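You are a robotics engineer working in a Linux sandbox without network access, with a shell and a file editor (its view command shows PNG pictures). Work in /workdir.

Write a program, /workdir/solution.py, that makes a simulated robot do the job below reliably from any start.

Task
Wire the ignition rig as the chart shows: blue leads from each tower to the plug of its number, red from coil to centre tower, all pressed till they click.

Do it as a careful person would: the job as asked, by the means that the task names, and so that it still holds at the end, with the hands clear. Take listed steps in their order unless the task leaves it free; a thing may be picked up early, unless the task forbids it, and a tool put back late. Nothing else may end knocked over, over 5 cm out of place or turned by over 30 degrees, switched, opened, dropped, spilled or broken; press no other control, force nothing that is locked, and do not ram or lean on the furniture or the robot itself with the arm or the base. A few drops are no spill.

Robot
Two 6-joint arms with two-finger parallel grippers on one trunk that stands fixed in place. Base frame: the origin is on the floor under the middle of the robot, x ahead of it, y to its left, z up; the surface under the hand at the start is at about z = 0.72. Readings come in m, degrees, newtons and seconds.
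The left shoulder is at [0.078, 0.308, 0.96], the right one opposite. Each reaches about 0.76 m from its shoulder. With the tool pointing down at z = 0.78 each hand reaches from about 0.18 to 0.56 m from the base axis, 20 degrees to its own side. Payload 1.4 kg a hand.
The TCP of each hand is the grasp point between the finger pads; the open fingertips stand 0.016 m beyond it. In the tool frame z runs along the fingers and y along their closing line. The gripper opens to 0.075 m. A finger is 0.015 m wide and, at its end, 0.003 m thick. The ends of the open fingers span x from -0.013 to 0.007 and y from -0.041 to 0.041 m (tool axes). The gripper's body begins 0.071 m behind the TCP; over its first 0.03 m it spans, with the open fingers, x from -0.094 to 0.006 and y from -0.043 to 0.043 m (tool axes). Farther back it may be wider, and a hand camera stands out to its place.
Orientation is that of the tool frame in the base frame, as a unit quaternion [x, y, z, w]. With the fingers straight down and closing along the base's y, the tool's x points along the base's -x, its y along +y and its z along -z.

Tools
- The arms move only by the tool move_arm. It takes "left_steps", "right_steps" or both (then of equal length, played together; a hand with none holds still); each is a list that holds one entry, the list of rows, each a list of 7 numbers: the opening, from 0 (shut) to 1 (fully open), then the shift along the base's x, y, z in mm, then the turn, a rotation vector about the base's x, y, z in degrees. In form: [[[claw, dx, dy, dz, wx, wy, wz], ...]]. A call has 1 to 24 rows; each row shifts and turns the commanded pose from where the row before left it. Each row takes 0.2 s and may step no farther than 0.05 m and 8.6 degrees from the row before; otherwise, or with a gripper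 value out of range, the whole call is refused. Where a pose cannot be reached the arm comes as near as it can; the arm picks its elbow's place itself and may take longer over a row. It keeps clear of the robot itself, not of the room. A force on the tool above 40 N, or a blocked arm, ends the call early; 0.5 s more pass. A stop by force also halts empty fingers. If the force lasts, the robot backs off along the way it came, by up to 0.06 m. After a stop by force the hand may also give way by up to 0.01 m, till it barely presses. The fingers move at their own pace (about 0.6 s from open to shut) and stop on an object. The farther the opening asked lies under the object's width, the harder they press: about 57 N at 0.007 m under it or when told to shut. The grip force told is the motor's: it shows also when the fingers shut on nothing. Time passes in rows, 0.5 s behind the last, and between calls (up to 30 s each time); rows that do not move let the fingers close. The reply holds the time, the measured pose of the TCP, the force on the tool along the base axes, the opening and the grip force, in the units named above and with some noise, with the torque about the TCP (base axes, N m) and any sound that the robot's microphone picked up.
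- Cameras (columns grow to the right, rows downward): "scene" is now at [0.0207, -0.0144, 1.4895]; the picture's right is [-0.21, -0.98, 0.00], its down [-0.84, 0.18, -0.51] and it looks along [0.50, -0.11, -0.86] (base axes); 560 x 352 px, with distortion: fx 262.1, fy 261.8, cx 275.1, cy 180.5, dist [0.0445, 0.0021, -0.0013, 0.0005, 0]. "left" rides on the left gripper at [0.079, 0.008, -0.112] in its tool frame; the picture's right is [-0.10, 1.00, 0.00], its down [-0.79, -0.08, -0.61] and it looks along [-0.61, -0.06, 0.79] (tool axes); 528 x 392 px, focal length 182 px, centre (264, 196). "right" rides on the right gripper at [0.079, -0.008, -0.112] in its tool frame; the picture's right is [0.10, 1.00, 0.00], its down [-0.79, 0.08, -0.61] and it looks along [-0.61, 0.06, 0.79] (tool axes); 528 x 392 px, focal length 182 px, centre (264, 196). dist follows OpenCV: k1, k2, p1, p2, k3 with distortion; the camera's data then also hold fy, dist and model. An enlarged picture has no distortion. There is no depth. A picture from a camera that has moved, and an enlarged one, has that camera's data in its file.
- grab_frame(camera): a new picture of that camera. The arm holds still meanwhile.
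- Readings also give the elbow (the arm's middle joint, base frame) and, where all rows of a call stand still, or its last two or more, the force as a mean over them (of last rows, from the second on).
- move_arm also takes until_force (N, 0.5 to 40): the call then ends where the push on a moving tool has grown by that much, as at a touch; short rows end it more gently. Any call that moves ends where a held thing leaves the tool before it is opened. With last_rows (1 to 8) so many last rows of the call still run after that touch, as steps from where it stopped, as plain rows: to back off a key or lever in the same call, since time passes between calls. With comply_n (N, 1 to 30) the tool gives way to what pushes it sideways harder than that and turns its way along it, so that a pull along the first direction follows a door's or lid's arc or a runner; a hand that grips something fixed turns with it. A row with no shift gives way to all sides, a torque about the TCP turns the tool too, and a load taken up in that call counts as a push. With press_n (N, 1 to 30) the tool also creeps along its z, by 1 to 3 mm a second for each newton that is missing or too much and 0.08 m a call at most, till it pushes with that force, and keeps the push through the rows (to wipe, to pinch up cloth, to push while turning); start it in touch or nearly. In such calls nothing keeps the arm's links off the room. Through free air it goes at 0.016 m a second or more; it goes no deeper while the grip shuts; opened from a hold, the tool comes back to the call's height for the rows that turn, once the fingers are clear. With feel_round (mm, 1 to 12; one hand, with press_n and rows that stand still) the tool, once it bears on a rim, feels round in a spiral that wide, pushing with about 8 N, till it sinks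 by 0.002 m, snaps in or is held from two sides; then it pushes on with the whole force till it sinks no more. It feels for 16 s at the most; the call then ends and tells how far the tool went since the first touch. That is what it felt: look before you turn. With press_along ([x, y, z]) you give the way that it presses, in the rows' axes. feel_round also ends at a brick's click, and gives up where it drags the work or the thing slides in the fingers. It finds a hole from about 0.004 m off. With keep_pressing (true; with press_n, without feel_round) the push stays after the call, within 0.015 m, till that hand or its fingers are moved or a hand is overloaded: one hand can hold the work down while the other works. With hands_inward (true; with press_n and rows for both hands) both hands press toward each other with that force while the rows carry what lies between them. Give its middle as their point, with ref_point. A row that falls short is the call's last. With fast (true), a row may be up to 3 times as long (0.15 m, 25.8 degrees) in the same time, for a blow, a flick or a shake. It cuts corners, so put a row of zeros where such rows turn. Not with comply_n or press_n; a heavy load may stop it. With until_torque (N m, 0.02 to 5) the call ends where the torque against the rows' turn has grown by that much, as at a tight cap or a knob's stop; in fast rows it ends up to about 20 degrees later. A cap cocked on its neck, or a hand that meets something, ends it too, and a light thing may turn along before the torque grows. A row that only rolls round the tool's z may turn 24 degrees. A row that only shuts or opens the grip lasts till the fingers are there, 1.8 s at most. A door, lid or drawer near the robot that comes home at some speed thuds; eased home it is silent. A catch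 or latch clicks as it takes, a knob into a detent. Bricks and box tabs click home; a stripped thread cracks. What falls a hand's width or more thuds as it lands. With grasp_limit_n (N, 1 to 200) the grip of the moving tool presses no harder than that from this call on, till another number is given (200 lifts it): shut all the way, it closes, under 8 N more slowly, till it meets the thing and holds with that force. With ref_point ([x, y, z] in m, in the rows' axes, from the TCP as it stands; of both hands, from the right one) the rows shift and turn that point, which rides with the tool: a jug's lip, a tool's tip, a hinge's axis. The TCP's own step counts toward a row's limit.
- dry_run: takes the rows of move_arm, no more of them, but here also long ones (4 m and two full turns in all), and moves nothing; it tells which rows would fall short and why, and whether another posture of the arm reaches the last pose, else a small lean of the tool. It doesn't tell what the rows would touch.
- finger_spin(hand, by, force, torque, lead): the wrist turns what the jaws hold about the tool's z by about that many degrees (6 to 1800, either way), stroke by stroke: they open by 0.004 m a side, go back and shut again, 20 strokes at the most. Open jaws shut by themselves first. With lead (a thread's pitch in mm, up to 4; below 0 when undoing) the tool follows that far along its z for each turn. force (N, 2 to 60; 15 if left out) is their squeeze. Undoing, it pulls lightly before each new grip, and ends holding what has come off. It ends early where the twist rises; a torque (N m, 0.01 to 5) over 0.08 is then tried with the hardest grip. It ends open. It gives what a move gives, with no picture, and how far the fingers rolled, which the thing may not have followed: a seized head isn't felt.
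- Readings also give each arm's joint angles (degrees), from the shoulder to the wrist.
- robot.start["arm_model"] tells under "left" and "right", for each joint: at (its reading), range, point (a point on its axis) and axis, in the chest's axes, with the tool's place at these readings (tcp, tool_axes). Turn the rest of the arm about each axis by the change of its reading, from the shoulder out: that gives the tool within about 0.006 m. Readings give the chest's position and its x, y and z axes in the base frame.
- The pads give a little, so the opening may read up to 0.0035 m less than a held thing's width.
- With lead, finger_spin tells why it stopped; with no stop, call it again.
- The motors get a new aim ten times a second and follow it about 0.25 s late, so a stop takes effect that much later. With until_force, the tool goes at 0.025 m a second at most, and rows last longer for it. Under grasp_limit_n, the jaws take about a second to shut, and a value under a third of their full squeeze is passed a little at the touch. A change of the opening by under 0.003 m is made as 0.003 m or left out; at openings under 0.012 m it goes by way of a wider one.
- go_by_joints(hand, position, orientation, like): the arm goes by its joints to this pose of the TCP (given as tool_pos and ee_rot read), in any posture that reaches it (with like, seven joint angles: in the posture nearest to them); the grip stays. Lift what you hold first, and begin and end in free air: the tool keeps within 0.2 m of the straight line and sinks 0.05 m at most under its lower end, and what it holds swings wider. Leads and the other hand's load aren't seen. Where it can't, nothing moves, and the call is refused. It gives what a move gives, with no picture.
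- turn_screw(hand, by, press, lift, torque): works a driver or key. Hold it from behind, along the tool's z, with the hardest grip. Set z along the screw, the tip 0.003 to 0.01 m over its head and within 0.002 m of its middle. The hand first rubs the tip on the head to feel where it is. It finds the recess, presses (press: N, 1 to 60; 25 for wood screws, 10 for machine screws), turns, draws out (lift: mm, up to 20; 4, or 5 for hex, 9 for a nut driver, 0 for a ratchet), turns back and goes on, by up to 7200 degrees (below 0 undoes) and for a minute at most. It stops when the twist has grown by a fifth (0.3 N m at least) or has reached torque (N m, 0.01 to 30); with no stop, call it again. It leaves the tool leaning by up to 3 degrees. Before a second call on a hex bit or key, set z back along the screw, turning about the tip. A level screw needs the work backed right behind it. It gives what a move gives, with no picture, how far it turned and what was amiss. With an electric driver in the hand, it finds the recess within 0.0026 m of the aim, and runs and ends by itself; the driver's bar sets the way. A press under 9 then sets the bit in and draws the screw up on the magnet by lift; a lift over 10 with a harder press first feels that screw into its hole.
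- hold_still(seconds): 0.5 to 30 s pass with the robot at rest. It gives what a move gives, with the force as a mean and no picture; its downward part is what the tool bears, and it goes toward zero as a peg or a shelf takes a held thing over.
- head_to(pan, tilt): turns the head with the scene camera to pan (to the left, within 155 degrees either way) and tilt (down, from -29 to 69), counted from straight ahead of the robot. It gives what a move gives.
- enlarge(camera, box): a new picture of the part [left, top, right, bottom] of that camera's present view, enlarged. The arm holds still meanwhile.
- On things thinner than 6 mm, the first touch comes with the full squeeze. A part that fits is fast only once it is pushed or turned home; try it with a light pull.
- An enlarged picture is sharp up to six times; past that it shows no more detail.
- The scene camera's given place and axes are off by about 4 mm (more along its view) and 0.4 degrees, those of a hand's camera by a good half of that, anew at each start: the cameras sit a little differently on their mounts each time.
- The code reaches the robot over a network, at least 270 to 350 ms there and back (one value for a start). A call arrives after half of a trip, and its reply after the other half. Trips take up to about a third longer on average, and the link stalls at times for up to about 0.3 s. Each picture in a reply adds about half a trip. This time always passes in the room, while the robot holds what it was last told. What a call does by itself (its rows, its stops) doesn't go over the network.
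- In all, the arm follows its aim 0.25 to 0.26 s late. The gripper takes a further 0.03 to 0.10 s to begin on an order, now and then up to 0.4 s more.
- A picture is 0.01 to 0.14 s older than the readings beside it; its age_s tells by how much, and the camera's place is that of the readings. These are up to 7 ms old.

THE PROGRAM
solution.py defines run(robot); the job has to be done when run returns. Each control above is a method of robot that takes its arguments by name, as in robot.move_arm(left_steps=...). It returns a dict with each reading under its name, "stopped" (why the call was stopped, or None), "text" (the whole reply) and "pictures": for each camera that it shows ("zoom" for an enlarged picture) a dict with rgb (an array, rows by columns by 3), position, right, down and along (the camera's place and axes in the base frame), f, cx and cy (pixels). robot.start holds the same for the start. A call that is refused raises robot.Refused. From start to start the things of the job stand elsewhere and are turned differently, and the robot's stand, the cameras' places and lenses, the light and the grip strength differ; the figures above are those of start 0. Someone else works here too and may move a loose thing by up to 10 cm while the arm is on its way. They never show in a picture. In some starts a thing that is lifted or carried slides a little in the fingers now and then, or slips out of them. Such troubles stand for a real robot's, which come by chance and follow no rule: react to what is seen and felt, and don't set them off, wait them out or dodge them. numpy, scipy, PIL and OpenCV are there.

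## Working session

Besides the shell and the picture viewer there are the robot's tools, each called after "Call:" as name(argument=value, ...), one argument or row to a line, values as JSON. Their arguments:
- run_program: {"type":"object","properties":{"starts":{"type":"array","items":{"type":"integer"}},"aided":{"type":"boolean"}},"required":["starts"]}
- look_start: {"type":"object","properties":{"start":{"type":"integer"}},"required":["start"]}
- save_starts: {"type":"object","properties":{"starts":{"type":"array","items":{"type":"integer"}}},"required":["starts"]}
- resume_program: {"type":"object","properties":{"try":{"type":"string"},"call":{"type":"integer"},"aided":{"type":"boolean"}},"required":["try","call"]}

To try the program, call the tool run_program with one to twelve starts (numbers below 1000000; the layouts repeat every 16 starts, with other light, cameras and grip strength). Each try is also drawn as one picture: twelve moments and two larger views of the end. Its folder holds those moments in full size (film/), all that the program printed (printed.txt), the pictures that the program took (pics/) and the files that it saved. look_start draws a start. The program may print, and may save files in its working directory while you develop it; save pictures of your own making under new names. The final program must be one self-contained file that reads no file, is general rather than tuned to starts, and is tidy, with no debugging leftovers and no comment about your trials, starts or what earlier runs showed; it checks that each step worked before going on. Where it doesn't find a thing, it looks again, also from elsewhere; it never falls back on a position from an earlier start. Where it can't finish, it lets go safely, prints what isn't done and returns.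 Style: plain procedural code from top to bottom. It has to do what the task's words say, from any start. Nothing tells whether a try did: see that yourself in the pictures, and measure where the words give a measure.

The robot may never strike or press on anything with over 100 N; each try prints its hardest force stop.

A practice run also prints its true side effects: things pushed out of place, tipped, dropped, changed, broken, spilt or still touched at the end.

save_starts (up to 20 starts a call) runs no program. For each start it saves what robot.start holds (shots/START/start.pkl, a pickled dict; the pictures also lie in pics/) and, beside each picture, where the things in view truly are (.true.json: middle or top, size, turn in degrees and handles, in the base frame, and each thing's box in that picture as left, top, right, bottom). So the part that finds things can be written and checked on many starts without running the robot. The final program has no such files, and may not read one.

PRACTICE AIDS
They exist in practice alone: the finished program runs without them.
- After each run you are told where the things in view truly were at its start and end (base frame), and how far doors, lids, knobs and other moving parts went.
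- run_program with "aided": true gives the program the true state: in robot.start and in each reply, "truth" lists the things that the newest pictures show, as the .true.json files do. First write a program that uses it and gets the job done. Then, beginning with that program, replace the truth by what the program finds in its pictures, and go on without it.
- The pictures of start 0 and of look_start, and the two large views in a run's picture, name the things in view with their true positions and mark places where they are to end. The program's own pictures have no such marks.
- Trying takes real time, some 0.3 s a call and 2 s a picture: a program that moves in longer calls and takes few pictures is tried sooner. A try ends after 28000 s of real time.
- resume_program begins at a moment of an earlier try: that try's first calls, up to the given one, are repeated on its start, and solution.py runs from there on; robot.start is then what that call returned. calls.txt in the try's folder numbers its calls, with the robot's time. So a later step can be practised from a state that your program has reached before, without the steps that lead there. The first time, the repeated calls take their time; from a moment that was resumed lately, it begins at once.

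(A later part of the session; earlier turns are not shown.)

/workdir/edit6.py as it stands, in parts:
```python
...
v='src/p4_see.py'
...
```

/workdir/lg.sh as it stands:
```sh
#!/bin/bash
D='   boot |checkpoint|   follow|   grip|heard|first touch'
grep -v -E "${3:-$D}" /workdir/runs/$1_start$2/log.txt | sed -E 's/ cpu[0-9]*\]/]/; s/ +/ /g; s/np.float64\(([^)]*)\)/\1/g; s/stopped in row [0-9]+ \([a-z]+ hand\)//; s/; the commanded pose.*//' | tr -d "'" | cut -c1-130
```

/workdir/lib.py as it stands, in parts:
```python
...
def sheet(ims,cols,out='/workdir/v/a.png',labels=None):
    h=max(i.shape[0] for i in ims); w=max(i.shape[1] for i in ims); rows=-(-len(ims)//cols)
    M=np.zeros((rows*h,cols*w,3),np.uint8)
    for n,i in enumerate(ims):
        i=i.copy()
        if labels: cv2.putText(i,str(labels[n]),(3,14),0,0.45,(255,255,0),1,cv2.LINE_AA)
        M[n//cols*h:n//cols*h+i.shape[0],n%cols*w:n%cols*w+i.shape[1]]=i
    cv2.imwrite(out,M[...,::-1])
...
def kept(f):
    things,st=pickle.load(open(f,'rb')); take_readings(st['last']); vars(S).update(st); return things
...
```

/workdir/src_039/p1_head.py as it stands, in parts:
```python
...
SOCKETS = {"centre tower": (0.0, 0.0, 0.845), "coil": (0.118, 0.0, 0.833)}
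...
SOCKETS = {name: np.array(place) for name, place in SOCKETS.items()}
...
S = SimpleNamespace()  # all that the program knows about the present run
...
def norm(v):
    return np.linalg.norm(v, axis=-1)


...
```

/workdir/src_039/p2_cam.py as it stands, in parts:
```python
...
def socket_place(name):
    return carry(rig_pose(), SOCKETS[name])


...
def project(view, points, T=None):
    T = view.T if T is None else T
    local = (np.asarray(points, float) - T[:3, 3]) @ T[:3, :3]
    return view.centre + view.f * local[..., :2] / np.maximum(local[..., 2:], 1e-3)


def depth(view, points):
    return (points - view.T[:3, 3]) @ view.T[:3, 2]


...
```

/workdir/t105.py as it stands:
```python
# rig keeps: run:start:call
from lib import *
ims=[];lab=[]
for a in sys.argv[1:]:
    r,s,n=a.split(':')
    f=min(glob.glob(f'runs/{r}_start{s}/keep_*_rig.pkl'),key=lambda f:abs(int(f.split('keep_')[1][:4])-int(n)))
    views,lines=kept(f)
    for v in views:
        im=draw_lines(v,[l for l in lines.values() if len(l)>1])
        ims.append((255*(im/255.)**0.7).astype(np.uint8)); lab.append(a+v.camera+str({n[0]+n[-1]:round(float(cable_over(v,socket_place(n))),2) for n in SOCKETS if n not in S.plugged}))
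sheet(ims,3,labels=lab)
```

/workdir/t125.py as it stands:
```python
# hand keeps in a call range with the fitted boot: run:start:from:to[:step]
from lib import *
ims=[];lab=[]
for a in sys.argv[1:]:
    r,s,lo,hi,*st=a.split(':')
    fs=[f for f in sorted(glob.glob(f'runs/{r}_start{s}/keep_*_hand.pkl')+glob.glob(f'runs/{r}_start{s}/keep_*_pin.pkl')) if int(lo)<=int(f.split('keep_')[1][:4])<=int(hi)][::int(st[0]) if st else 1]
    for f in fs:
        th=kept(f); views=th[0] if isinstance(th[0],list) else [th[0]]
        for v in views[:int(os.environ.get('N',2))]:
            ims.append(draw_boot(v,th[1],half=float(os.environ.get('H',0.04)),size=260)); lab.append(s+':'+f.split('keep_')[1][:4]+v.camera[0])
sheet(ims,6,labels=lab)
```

View /workdir/v/b.png

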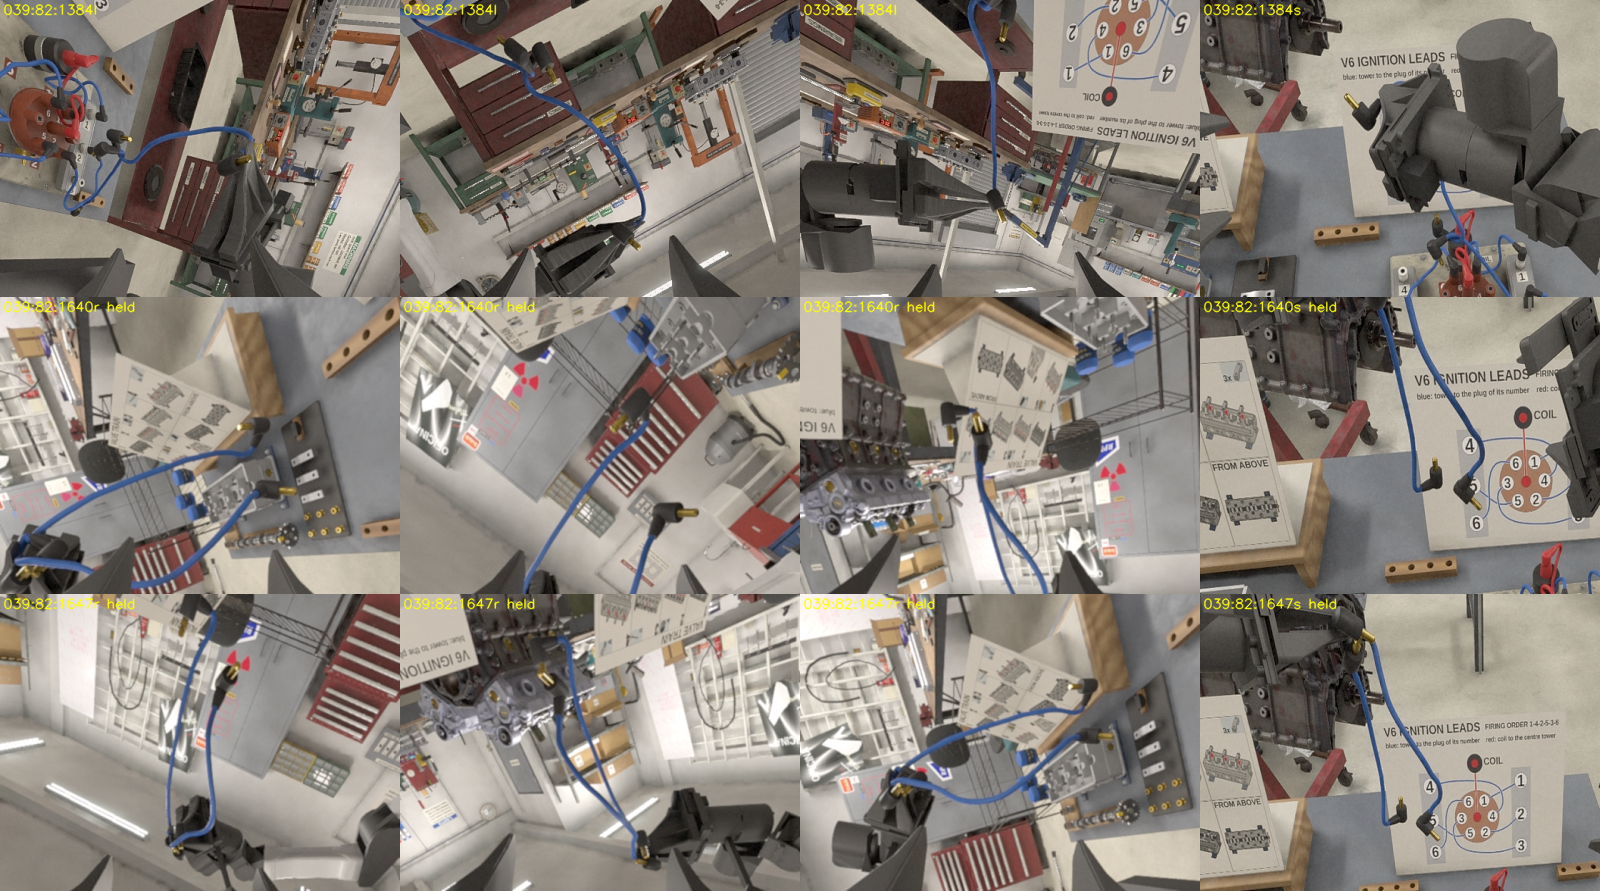

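```bash
cd /workdir && H=0.06 python3 t125.py 039:76:1494:1532 039:76:1585:1598 && cp v/a.png v/b.png && python3 t105.py 039:76:1613 | head -3; python3 - <<'E'
import cv2,numpy as np
a=cv2.imread('/workdir/v/a.png'); b=cv2.imread('/workdir/v/b.png'); a=a[:392,:b.shape[1]]
cv2.imwrite('/workdir/v/a.png',np.vstack([b,np.pad(a,((0,0),(0,b.shape[1]-a.shape[1]),(0,0)))]))
E
```

```text
(no output)
```

View /workdir/v/a.png

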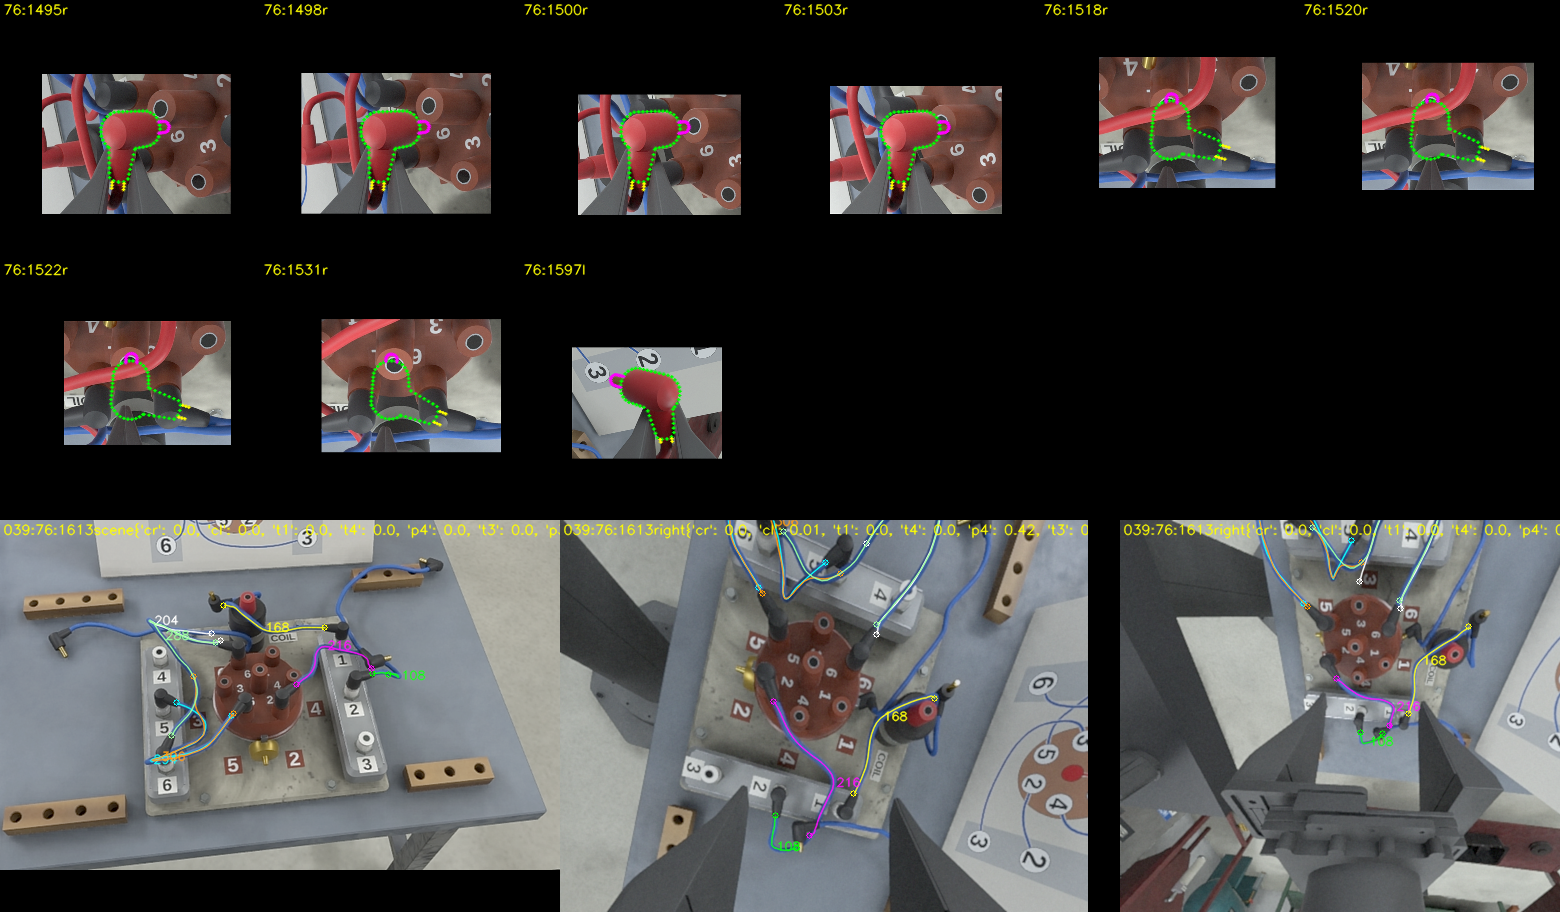

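```bash
cd /workdir && cat > t127.py <<'E'
import re,glob,sys,numpy as np
rows=[]
for f in sorted(sum([glob.glob(f'runs/{r}_start*/log.txt') for r in sys.argv[1:]],[])):
    L=open(f).read().split('\n'); tag=f[5:8]+':'+f.split('start')[1].split('/')[0]
    for i,l in enumerate(L):
        if 'eased False' in l:
            off=[float(x) for x in re.findall(r'\[([^\]]*)\]',l)[1].split()]
            land=[x for x in L[:i] if ' land ' in x][-1]; seat=[x for x in L[:i] if '] seat left' in x or '] seat right' in x][-1]
            out='';mx=0
            for m in L[i+1:]:
                if '] press ' in m: out+=('%d'%mx if mx else '')+' P'; mx=0
                if ' push ' in m: mx=int(m.split('push')[1].split()[0])
                if 'snap' in m: out+='%d snap'%mx; break
                if 'top gone' in m: out+=' gone'
                if 'seat failed' in m or 'inspect' in m or 'checkpoint' in m: out+='%d fail'%mx; break
            rows.append((off[2],np.hypot(*off[:2]),tag+':'+l[1:].split()[0],' '.join(seat.split('] seat ')[1].split()[:3])[:18],out,re.sub(' +',' ',land.split('land')[1])))
ok=[r for r in rows if re.fullmatch(r' P\d+ snap',r[4])]
print(len(rows),len(ok),'z of ok',np.percentile([r[0] for r in ok],[0,5,25,50,75,90,95,99,100]).round(1),'xy',np.percentile([r[1] for r in ok],[50,90,95,99,100]).round(1))
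print('force of ok',np.unique([int(r[4].split('P')[1].split()[0]) for r in ok],return_counts=True))
for r in sorted(rows):
    if r not in ok or r[0]>-9: print('%.1f %.1f'%r[:2],*r[2:])
E
python3 t127.py 038 039 | cut -c1-170
```

```text
280 246 z of ok [-18.7 -15.4 -13.1 -11.7 -10.2  -9.   -8.2  -7.6  -6.9] xy [2.3 4.4 5.1 5.9 7. ]
force of ok (array([11, 15, 19, 22, 25, 28]), array([ 45, 121,  52,  13,  10,   5]))
-71.2 53.8 039:76:1414 right coil {left: 0 fail  u -7.9 v 0.8 z -6.3 0.26 brass 1.0 [-5. -1. -6.3] cover 0
-45.3 37.5 039:77:1931 left centre tower 0 fail  u -9.6 v 2.2 z -7.6 0.18 brass 0.0 [ 2.8 3.3 -7.6] cover 0
-33.6 25.3 038:61:335 right plug 1 0 fail  u -14.5 v 6.0 z -12.7 0.25 brass 0.0 [ -5.3 2.8 -12.7] rim cover 0
-26.3 17.8 039:77:1438 right tower 6 0 fail  u -8.2 v 2.3 z -12.1 0.25 brass 0.0 [ 3.1 1.4 -12.1] cover 0
-16.7 3.4 038:68:229 right tower 1  P28 P28 P15 snap  u -12.0 v -0.2 z -11.8 0.42 brass 0.0 [ 0.8 -1.3 -12.1] cover 0
-16.0 2.3 039:77:2259 right coil {left:  P31 P28 P31 fail  u -5.9 v 0.4 z -9.6 0.45 brass 0.0 [ 1.4 0.5 -9.5] cover 0
-14.8 4.4 038:64:279 left tower 1  P31 P31 P31 fail  u -19.9 v 3.6 z -11.9 0.24 brass 0.0 [ -4.1 3. -11.9] cover 0
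-14.5 1.4 038:63:1064 left plug 3  P25 P15 snap  u -3.5 v -0.6 z -7.3 0.37 brass 0.0 [-0. 3.7 -7.9] cover 0
-14.5 4.9 038:64:2369 left coil {left:  P P P0 fail  u -7.7 v 0.4 z -12.4 0.31 brass 0.0 [ -3.3 2.8 -11.6] rim cover 0
-14.2 3.2 039:77:2397 right coil {left:  P31 P28 P31 fail  u -5.7 v 0.1 z -5.0 0.48 brass 0.0 [-0. -2. -5.8] cover 3
-14.0 1.5 038:71:1061 left plug 6  P28 P15 snap  u -7.1 v -0.3 z -7.1 0.44 brass 0.0 [-0.6 -1.3 -7.3] cover 0
-13.2 3.8 038:68:468 right plug 2  P28 P22 snap  u -3.4 v -0.2 z -8.6 0.41 brass 0.0 [-0.2 0.1 -8.8] cover 0
-13.0 2.6 039:79:961 left centre tower  P28 P19 snap  u -8.1 v -0.3 z -6.8 0.44 brass 0.0 [-0.2 -1.4 -7.9] cover 0
-12.1 7.8 039:77:1369 right tower 6 22 fail  u -5.2 v 1.4 z -7.8 0.45 brass 0.0 [ 0.1 2.7 -8.4] cover 0
-11.6 0.5 039:76:176 left tower 1  P28 P28 P11 snap  u -11.6 v -0.1 z -9.9 0.46 brass 0.0 [ -3.7 -1.5 -10.6] cover 0
-11.3 2.9 039:72:1419 left plug 3  P22 P15 snap  u -2.6 v -0.5 z -5.3 0.35 brass 0.0 [-2.5 1.7 -6. ] cover 0
-11.3 3.9 039:76:1846 left tower 1  P28 P19 snap  u -13.1 v -0.1 z -8.2 0.42 brass 0.0 [ 1.5 2.4 -8.6] cover 0
-10.4 0.1 039:72:164 right plug 1  P31 P gone0 fail  u -4.5 v 0.1 z -5.7 0.41 brass 0.0 [-1.3 0.5 -5.8] cover 0
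-9.9 2.0 039:78:783 left plug 6  P34 P15 snap  u -5.0 v -1.3 z -6.7 0.32 brass 0.0 [-1.9 2.7 -6.9] cover 0
-9.1 2.5 038:64:711 right plug 1  P34 P31 P28 fail  u -3.9 v -0.7 z -3.4 0.25 brass 0.0 [-1.4 1. -3.4] cover 2
-8.9 1.7 038:65:551 right plug 2  P19 snap  u -3.4 v 0.0 z -5.3 0.49 brass 0.0 [-0.4 -2. -5.8] cover 0
-8.8 1.1 039:74:744 right plug 1  P15 snap  u -5.0 v 0.0 z -3.0 0.4 brass 0.0 [ 0.7 3. -3. ] cover 0
-8.8 3.6 038:62:512 right plug 2  P15 snap  u -4.2 v 0.3 z -4.7 0.45 brass 0.0 [-4. -1.6 -5.3] cover 0
-8.7 2.1 039:72:1250 left plug 6  P15 snap  u -5.0 v -0.0 z -3.9 0.42 brass 0.0 [-1.8 0.8 -3.7] cover 0
-8.7 2.2 038:67:675 right plug 2  P19 snap  u -3.8 v 0.0 z -5.1 0.43 brass 0.0 [-1.3 -3. -5.6] cover 0
-8.7 2.9 039:73:475 left tower 2  P15 snap  u -4.4 v 0.3 z -2.6 0.42 brass 0.0 [-1.4 3.5 -3.2] cover 0
-8.7 3.4 038:67:1441 right plug 3  P15 snap  u -3.6 v -0.3 z -3.9 0.42 brass 0.0 [-2.3 -1.3 -4.1] cover 0
-8.6 1.0 039:79:827 left plug 6  P19 snap  u -4.7 v 0.1 z -4.1 0.47 brass 0.0 [-1.4 -0.1 -3.7] cover 0
-8.6 1.1 039:77:905 right tower 5  P gone0 fail  u -4.0 v -0.1 z -5.9 0.49 brass 0.0 [ 0.3 1.6 -6.9] cover 0
-8.6 5.8 039:79:1556 left plug 4  P28 snap  u -3.2 v -1.6 z -3.9 0.32 brass 0.0 [-2.1 5.7 -3.8] cover 0
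-8.5 4.3 038:65:1276 left tower 3  P31 P28 snap  u -4.3 v 0.6 z -3.8 0.44 brass 0.0 [-0.4 4. -4.5] cover 0
-8.4 2.2 039:80:1492 right plug 3  P19 snap  u -4.9 v -1.5 z -5.6 0.46 brass 0.0 [-0.8 -3.5 -4.8] cover 0
-8.4 5.6 038:64:946 right plug 1  P25 snap  u -6.1 v 0.4 z -5.0 0.42 brass 0.0 [-3.2 -0.5 -5.3] cover 0
-8.3 2.3 038:65:1174 right plug 3  P19 snap  u -3.8 v -0.0 z -4.3 0.44 brass 0.0 [-1.3 0.5 -3.3] cover 0
-8.2 0.7 039:81:1783 right plug 3  P31 P25 snap  u -3.5 v 0.0 z -3.9 0.51 brass 0.0 [-1. 0. -3.7] cover 0
-8.2 3.0 039:75:1088 left plug 6  P19 snap  u -7.7 v 0.2 z -7.4 0.39 brass 0.0 [ 1.5 2.5 -7.8] cover 0
-8.2 5.7 038:71:793 right tower 5  P15 snap  u -3.3 v 1.1 z -4.7 0.44 brass 0.0 [-3.2 -0.9 -5.3] cover 0
-8.0 2.3 039:76:861 left plug 6  P19 snap  u -2.9 v 0.0 z -1.7 0.35 brass 0.0 [-1.1 1.5 -2. ] cover 2
-8.0 2.6 038:69:474 right plug 2  P28 snap  u -3.7 v -0.4 z -3.3 0.39 brass 0.0 [-1.8 -3.3 -3.5] cover 0
-8.0 2.9 038:66:1788 right plug 3  P19 snap  u -3.8 v 0.1 z -2.3 0.5 brass 0.0 [-3. 1.1 -1.7] cover 2
-7.9 1.5 038:69:1391 right plug 3  P28 snap  u -3.9 v 0.3 z -3.6 0.37 brass 0.0 [-1.3 0.2 -3.8] cover 0
-7.8 0.9 039:76:643 left plug 5  P25 snap  u -3.8 v -0.0 z -2.1 0.37 brass 0.0 [ 2.4 1.3 -2.2] cover 0
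-7.8 5.7 038:64:1314 left plug 5  P25 snap  u -3.4 v -0.5 z -3.2 0.38 brass 0.0 [-5.3 1.5 -3.7] cover 0
-7.7 2.9 038:67:1239 right plug 3  P19 snap  u -4.3 v 0.1 z -4.0 0.42 brass 0.0 [-1.1 -2.3 -4. ] cover 0
-7.7 4.0 039:76:1508 right centre tower  P15 P gone0 fail  u -3.2 v 2.0 z -5.5 0.47 brass 1.0 [-1. 4.7 -7.8] cover 0
-7.7 4.1 038:66:1518 left plug 6  P15 snap  u -4.1 v 1.7 z -5.4 0.26 brass 0.0 [ 0.2 2.6 -5.4] cover 0
-7.6 5.8 038:70:480 left tower 2  P19 snap  u -8.8 v -0.5 z -7.2 0.4 brass 0.0 [-1.2 2.9 -7.9] cover 0
-7.5 1.1 038:62:1231 left plug 6  P15 snap  u -4.3 v -0.4 z -3.5 0.43 brass 0.0 [ 0.3 -3.5 -3.5] cover 0
-7.2 1.2 039:74:1092 right plug 2  P31 P31 P31 fail  u -4.7 v -0.9 z -3.3 0.22 brass 0.0 [ 2.4 -1.1 -3.3] cover 0
-6.9 2.5 039:83:2110 right plug 3  P15 snap  u -4.0 v 0.1 z -2.7 0.39 brass 0.0 [-2.5 -1. -2.9] cover 0
-6.8 2.1 039:80:497 right plug 2  P28 P31 P28 snap  u -4.6 v -0.0 z -1.9 0.35 brass 0.0 [ 2.8 -3. -1.9] cover 0
-6.8 4.4 038:67:527 right plug 2  P gone0 fail  u -2.3 v -1.8 z -6.4 0.45 brass 0.0 [-3.9 -3.5 -7.2] cover 0
-6.2 5.1 038:60:633 right tower 5 22 P11 snap  u -4.1 v 1.0 z -5.0 0.42 brass 0.0 [-4. -2. -5.7] cover 0
-5.9 2.1 039:80:453 right plug 2 22 P28 P31 P28 snap  u -4.1 v -0.2 z -0.1 0.37 brass 0.0 [ 2.7 -3.9 -0.1] cover 0
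-5.5 4.3 038:68:763 left plug 5 0 fail  u -2.8 v -1.4 z -4.2 0.39 brass 0.0 [-2.8 -2.4 -5.1] cover 0
-5.0 5.9 038:61:2144 left coil {left: 0 fail  u -6.0 v 1.8 z -4.2 0.31 brass 0.0 [ 2.3 -1. -4.2] cover 0
-4.8 1.3 038:68:720 left plug 5 22 fail  u -2.4 v -0.2 z -2.8 0.38 brass 0.0 [-2.4 -1. -3.5] cover 0
-4.8 7.5 039:77:438 left tower 2 15 snap  u -4.6 v 0.1 z -4.8 0.48 brass 0.0 [ 3.3 -2.5 -3.9] cover 0
-1.1 9.5 038:69:456 right plug 2 22 P28 snap  u -3.8 v 0.5 z -2.6 0.42 brass 0.0 [-4.3 -3. -3.1] cover 0
```

```bash
cd /workdir && for s in 72 73 74 75 78 79 80 81 83; do echo "== $s"; ./lg.sh 039 $s 'checkpoint|   follow|   grip|   way' | grep -E -B1 'STOP|thud|pop|leant|no rest|caught|gone|COVERED|both anew|in the way$|no grip|SWIVEL|dragged' | grep -v '^--' | cut -c1-105 | sed -E 's/ [0-9]+s\]/]/'; done
```

```text
== 72
[164] eased False [ -0.1 -0.1 -10.4] [-6. 27. 15.]
[166] STOP : the force on the tool passed its limit at 40 N (the readings are fro
[186] push 28 [ 7.4 8.5 -21.3] [10. 9. 16.]
[187] STOP : the arm was blocked (hand on something outside)
[189] press plug 1 1.6
[193] top gone [ 0.02 -0.01]
[674] land u -5.8 v -2.1 z -5.0 0.36 brass 1.0 [-4.3 -1.5 -5.7] rim cover 5
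[675] COVERED
[693] land u 2.5 v -5.1 z -2.6 0.31 brass 1.0 [ 4.3 -3.2 -3.3] cover 38
[694] COVERED
[780] land u -7.7 v -1.5 z -9.6 0.12 brass 0.0 [-0.7 1.3 -9.6] cover 14
[781] COVERED
[1417] push 19 [ -5.8 4.8 -14.3] [ 4. -4. 16.]
[1418] STOP : the arm was blocked
[1448] push 19 [ -4.1 6.5 -13.2] [ 5. -2. 31.]
[1449] STOP : the force on the tool passed its limit at 41 N (the readings are fro
[1620] land u -4.4 v 0.1 z -7.3 0.32 brass 0.0 [ 0.4 4. -7.9] cover 6
[1621] COVERED
[1639] land u -4.1 v 0.3 z -4.2 0.36 brass 0.0 [-3.4 1.6 -4.3] cover 6
[1640] COVERED
[1647] seat failed True False [array([-0., 1., -5.]), array([ 3., 1., -0.])]
[1647] both anew
[1648] {heard: thud}
[1769] closed 0.0053
[1770] STOP : the held thing left the tool
[1800] pull 20 -1.1 [ -8. -5. -15.] 0.0109
[1801] {heard: pop}
[1840] land u 1.9 v -0.9 z 0.1 0.11 brass 0.0 [ 1.4 -1.4 0.1] cover 38
[1841] COVERED
== 73
[580] JOB ((coil, centre tower), red)
[581] {heard: thud}

[1248] STOP : the held thing left the tool
[1248] {heard: thud}
[1248] retrace 143 307
[1249] no rest right 0.012
[1287] pull 20 -6.6 [ -2. 3. -15.] 0.0103
[1288] {heard: pop}
[1348] land u -2.6 v -3.9 z -1.1 0.15 brass 0.0 [ 2.7 -3.3 -1.1] cover 17
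[1349] COVERED
[1366] land u -0.5 v -3.6 z -0.7 0.23 brass 1.0 [ 3.3 -1.6 -0.7] cover 6
[1367] COVERED
[1534] land u -7.6 v 1.0 z -5.5 0.17 brass 0.0 [-3. -0.6 -5.5] cover 21
[1535] COVERED
[1768] land u -7.3 v 0.0 z -5.1 0.43 brass 1.0 [-2.5 1.5 -5.3] rim cover 11
[1769] COVERED
== 74
[324] JOB ((tower 1, plug 1), blue)
[325] STOP : the held thing left the tool
[685] land u -4.5 v 0.3 z -6.4 0.41 brass 0.0 [ 0.8 3.6 -7.2] cover 19
[686] COVERED
[848] hand over True cost 2.6 [-0.05 -0.02 0.1 ] [-0.04 -0.03 0.1 ] 0.08
[851] {the right forearm leant on something, up to 14 N: , heard: thud}
[852] {the right forearm leant on something, up to 12 N: }
[853] {the left wrist leant on something, up to 13 N: }
[1110] push 28 [-4.2 -0.5 -7.8] [ 2. 1. 32.]
[1111] STOP : the force on the tool passed its limit at 41 N (the readings are fro
[1131] push 28 [-2.9 -3.3 -7.5] [ 0. 1. 32.]
[1132] STOP : the force on the tool passed its limit at 41 N (the readings are fro
[1152] push 28 [-4.4 -2.9 -7.6] [ 2. 1. 35.]
[1153] STOP : the force on the tool passed its limit at 41 N (the readings are fro
[1363] take cost 11.3 False [-50. 20.]
[1365] take no grip
[1837] land u -4.9 v 0.2 z -4.0 0.39 brass 0.0 [ 2.1 0.2 -4.3] cover 12
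[1838] COVERED
[2128] land u -5.1 v -2.4 z -5.6 0.23 brass 0.0 [ 0.4 -3.1 -5.6] cover 17
[2129] COVERED
[2191] land u -4.8 v 1.0 z -3.8 0.11 brass 0.0 [-0.3 -1.7 -3.8] cover 36
[2192] COVERED
== 75
[162] push 19 [ -4. 0.9 -10.8] [ 0. 0. 25.]
[163] STOP : the force on the tool passed its limit at 40 N (the readings are fro
[444] land u -0.4 v 3.2 z 0.1 0.5 brass 1.0 [-0.2 3.4 -0.8] cover 14
[445] COVERED
[871] land u -6.4 v -0.6 z -5.4 0.43 brass 0.0 [ 0.8 -1. -5.4] cover 9
[872] COVERED
[939] pull 24 0.0 [ -8. -4. -19.] 0.0105
[940] {heard: pop}
== 78
[805] push 31 [-2.3 10.4 -9.5] [ 2. -2. 34.]
[806] STOP : the force on the tool passed its limit at 43 N (the readings are fro
[892] land u -5.5 v 0.2 z -6.2 0.5 brass 0.0 [ 1.3 -1.8 -7.2] cover 12
[893] COVERED
[1142] land u 1.2 v 2.6 z -2.1 0.18 brass 0.0 [ 4. -2.1 -2.1] cover 32
[1143] COVERED
[1372] land u 0.3 v -1.1 z -0.7 0.57 brass 1.0 [ 1.3 -0.5 -2.5] cover 8
[1373] COVERED
[1406] land u -6.8 v -0.1 z -8.2 0.41 brass 0.0 [-2.5 0.1 -8.8] cover 9
[1407] COVERED
[1414] seat failed True False [array([-0., 1., 0.]), array([0., 0., 0.])]
[1414] both anew
[1417] {heard: thud}
[1518] land u 3.0 v -1.4 z -0.6 0.47 brass 1.0 [-3.8 3.5 -2.1] cover 15
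[1519] COVERED
[1725] land u -2.7 v -1.2 z -3.4 0.51 brass 1.0 [ 0.9 -3.3 -3.6] cover 11
[1726] COVERED
[1743] land u -0.0 v 2.0 z -1.7 0.56 brass 1.0 [ 0.5 -0.4 -2. ] cover 11
[1744] COVERED
== 79
[526] land u -3.7 v 0.5 z -6.3 0.45 brass 0.0 [-2.3 -1.2 -7.1] cover 7
[527] COVERED
[596] push 19 [ -8.2 -1.7 -10.4] [13. 7. 10.]
[597] STOP : the arm was blocked
[985] push 25 [ -3. 8.1 -15.9] [-7. 7. 34.]
[986] STOP : the force on the tool passed its limit at 45 N (the readings are fro
[1242] land u 0.1 v -1.6 z -0.8 0.52 brass 1.0 [-0.7 0.1 -2.5] cover 6
[1243] COVERED
[1261] land u -17.1 v 1.8 z -6.3 0.19 brass 0.0 [-4.3 -0.9 -6.3] cover 6
[1262] COVERED
[1288] press tower 3 0.7
[1289] caught 0.0099
[1530] land u 1.1 v 1.9 z 1.7 0.24 brass 0.0 [0.4 2.2 1.7] cover 5
[1531] COVERED
[1747] land u -6.0 v -2.3 z -5.5 0.18 brass 0.0 [-1.4 -1.9 -5.5] cover 29
[1748] COVERED
== 80
[110] hand over True cost 0.1 [0.08 0.04 0.06] [0.01 0.03 0.1 ] -0.01
[114] {the left forearm leant on something, up to 6 N: }
[189] land u -7.0 v 0.3 z -7.7 0.32 brass 0.0 [ 0.4 0.9 -8.5] cover 12
[190] COVERED
[236] drag right cost 0.9 2.3 [-2. -2. 12.] [ 31. -45. -15.]
[249] dragged [ 31. -43. -24.] 0.0046
[277] before [-1. 1. 2.] [-0.08, 0.12, -0.04]
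[279] SWIVEL plug 1 right [ 76. -80. -3.] None [-11. -2. 0.] [0.07, 0.0, 0.12] 0.0108
[410] push 19 [ -7.7 4.1 -19.2] [ 3. -0. 24.]
[411] STOP : the arm was blocked
[559] push 28 [ -4.8 -1.1 -10.6] [ 3. 1. 34.]
[560] STOP : the force on the tool passed its limit at 41 N (the readings are fro
[905] hand over True cost 1.3 [-0.15 -0.04 0.09] [-0.04 0. 0.1 ] 0.05
[912] STOP : the force on the tool passed its limit at 44 N (the readings are fro
[919] take None
[920] no rest left 0.012
== 81
[79] in the way 0.108
[79] take in the way
[211] waits {left: 2.3, right: 0.4}
[214] {the left forearm leant on something, up to 7 N: }
[214] waits {left: 0.9, right: 0.4}
[215] STOP : the arm was blocked
[228] land u -3.8 v 0.2 z -4.1 0.46 brass 0.0 [-0.1 0.1 -4.7] cover 4
[229] COVERED
[759] take cost inf
[761] take no grip
[803] JOB ((tower 5, plug 5), blue)
[804] {heard: thud}
[1801] push 28 [-3.5 -1.3 -4.6] [-2. 0. 28.]
[1802] STOP : the force on the tool passed its limit at 45 N (the readings are fro
[1938] land u -1.3 v -3.1 z -1.2 0.2 brass 1.0 [ 2.8 -1.3 -1.2] cover 24
[1939] COVERED
[1956] land u -2.5 v -0.8 z -3.9 0.25 brass 0.0 [ 0.1 -0.8 -3.9] cover 12
[1957] COVERED
== 83
[59] pick right blue 0.4 [-0.05 -0.33 0.74]
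[68] STOP : the force on the tool passed its limit at 40 N (the readings are fro
[102] in the way 0.096
[102] take in the way
[304] land u -3.8 v 0.6 z -4.2 0.43 brass 1.0 [ 0.5 2.1 -5. ] rim cover 9
[305] COVERED
[320] land u -14.3 v 1.7 z -6.4 0.21 brass 1.0 [-2.8 1. -6.4] rim cover 20
[321] COVERED
[335] land u -5.7 v -1.7 z -4.3 0.42 brass 1.0 [-3.9 1.5 -5.2] rim cover 21
[336] COVERED
[787] push 19 [ -9.9 7.4 -17.3] [ 8. -10. 16.]
[788] STOP : the arm was blocked
[1076] land u 3.7 v -3.1 z 2.4 0.6 brass 1.0 [-0.3 0.4 -1.4] cover 10
[1077] COVERED
[1092] land u -3.9 v 0.2 z -5.9 0.44 brass 0.0 [-0.3 2.8 -6.1] cover 7
[1093] COVERED
[1206] land u -4.0 v 0.6 z -6.4 0.45 brass 0.0 [ 0.4 3.3 -7.2] cover 10
[1207] COVERED
[1216] seat failed True False [array([-0., 0., -0.])]
[1219] {heard: thud}
[1254] pull 24 -8.9 [ -8. -3. -21.] 0.0103
[1255] {heard: pop}
[1442] land u 0.9 v 2.0 z 0.5 0.55 brass 1.0 [ 1.1 -0.6 -0.4] cover 8
[1443] COVERED
[1461] land u 2.4 v 1.2 z 2.0 0.12 brass 0.0 [-0.9 0.8 2. ] cover 71
[1462] COVERED
[1943] regripped [ 87. -21. -16.] 0.0088
[1945] {heard: thud}
[1974] pull 24 -6.1 [ -0. 1. -10.] 0.0104
[1975] {heard: pop}
```

```bash
cd /workdir && cat > t128.py <<'E'
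# pin pictures at COVERED events
from lib import *
import re
ims=[];lab=[]
for f in sorted(glob.glob(f'runs/{sys.argv[1]}_start*/log.txt')):
    L=open(f).read().split('\n'); d=f[:-8]
    for i,l in enumerate(L):
        if 'COVERED' in l:
            n=int(L[i-1][1:].split()[0]); v,B,found=kept(f'{d}/keep_{n:04d}_pin.pkl')
            c=project(v,found); k=200/(0.06*v.f/depth(v,found))
            im=cv2.warpAffine(v.rgb,np.array([[k,0,100-k*c[0]],[0,k,100-k*c[1]]]),(200,200),flags=cv2.INTER_CUBIC)
            name=min(SOCKETS,key=lambda n:norm(socket_place(n)-found))
            ims.append((255*(im/255.)**0.7).astype(np.uint8)); lab.append(d[-2:]+':%d %s %s h%d'%(n,name[0]+name[-1],L[i-1].split()[-1],len(S.held)))
sheet(ims,8,labels=lab)
E
python3 t128.py 039
```

```text
(no output)
```

View /workdir/v/a.png

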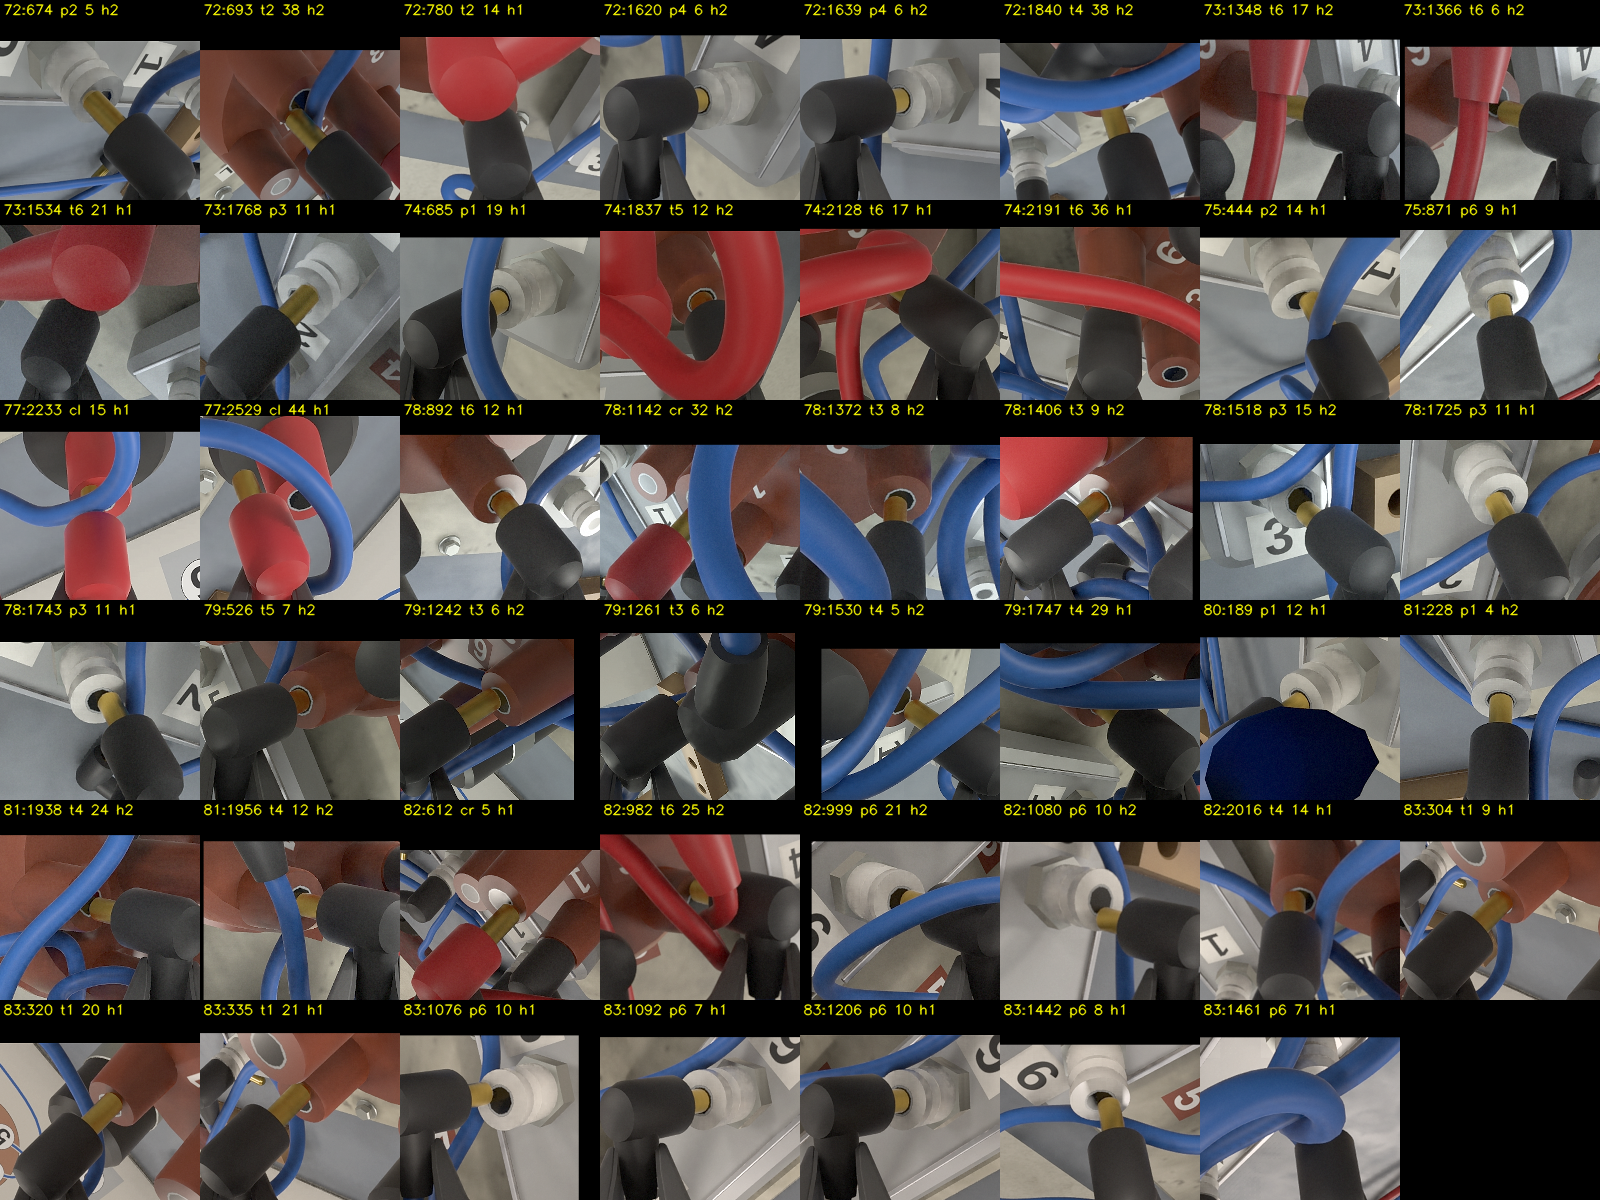

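```bash
cd /workdir && N=2 H=0.035 python3 t125.py 039:74:1086:1104 039:80:445:466 038:64:704:722 038:64:272:290 039:72:157:176
```

```text
(no output)
```

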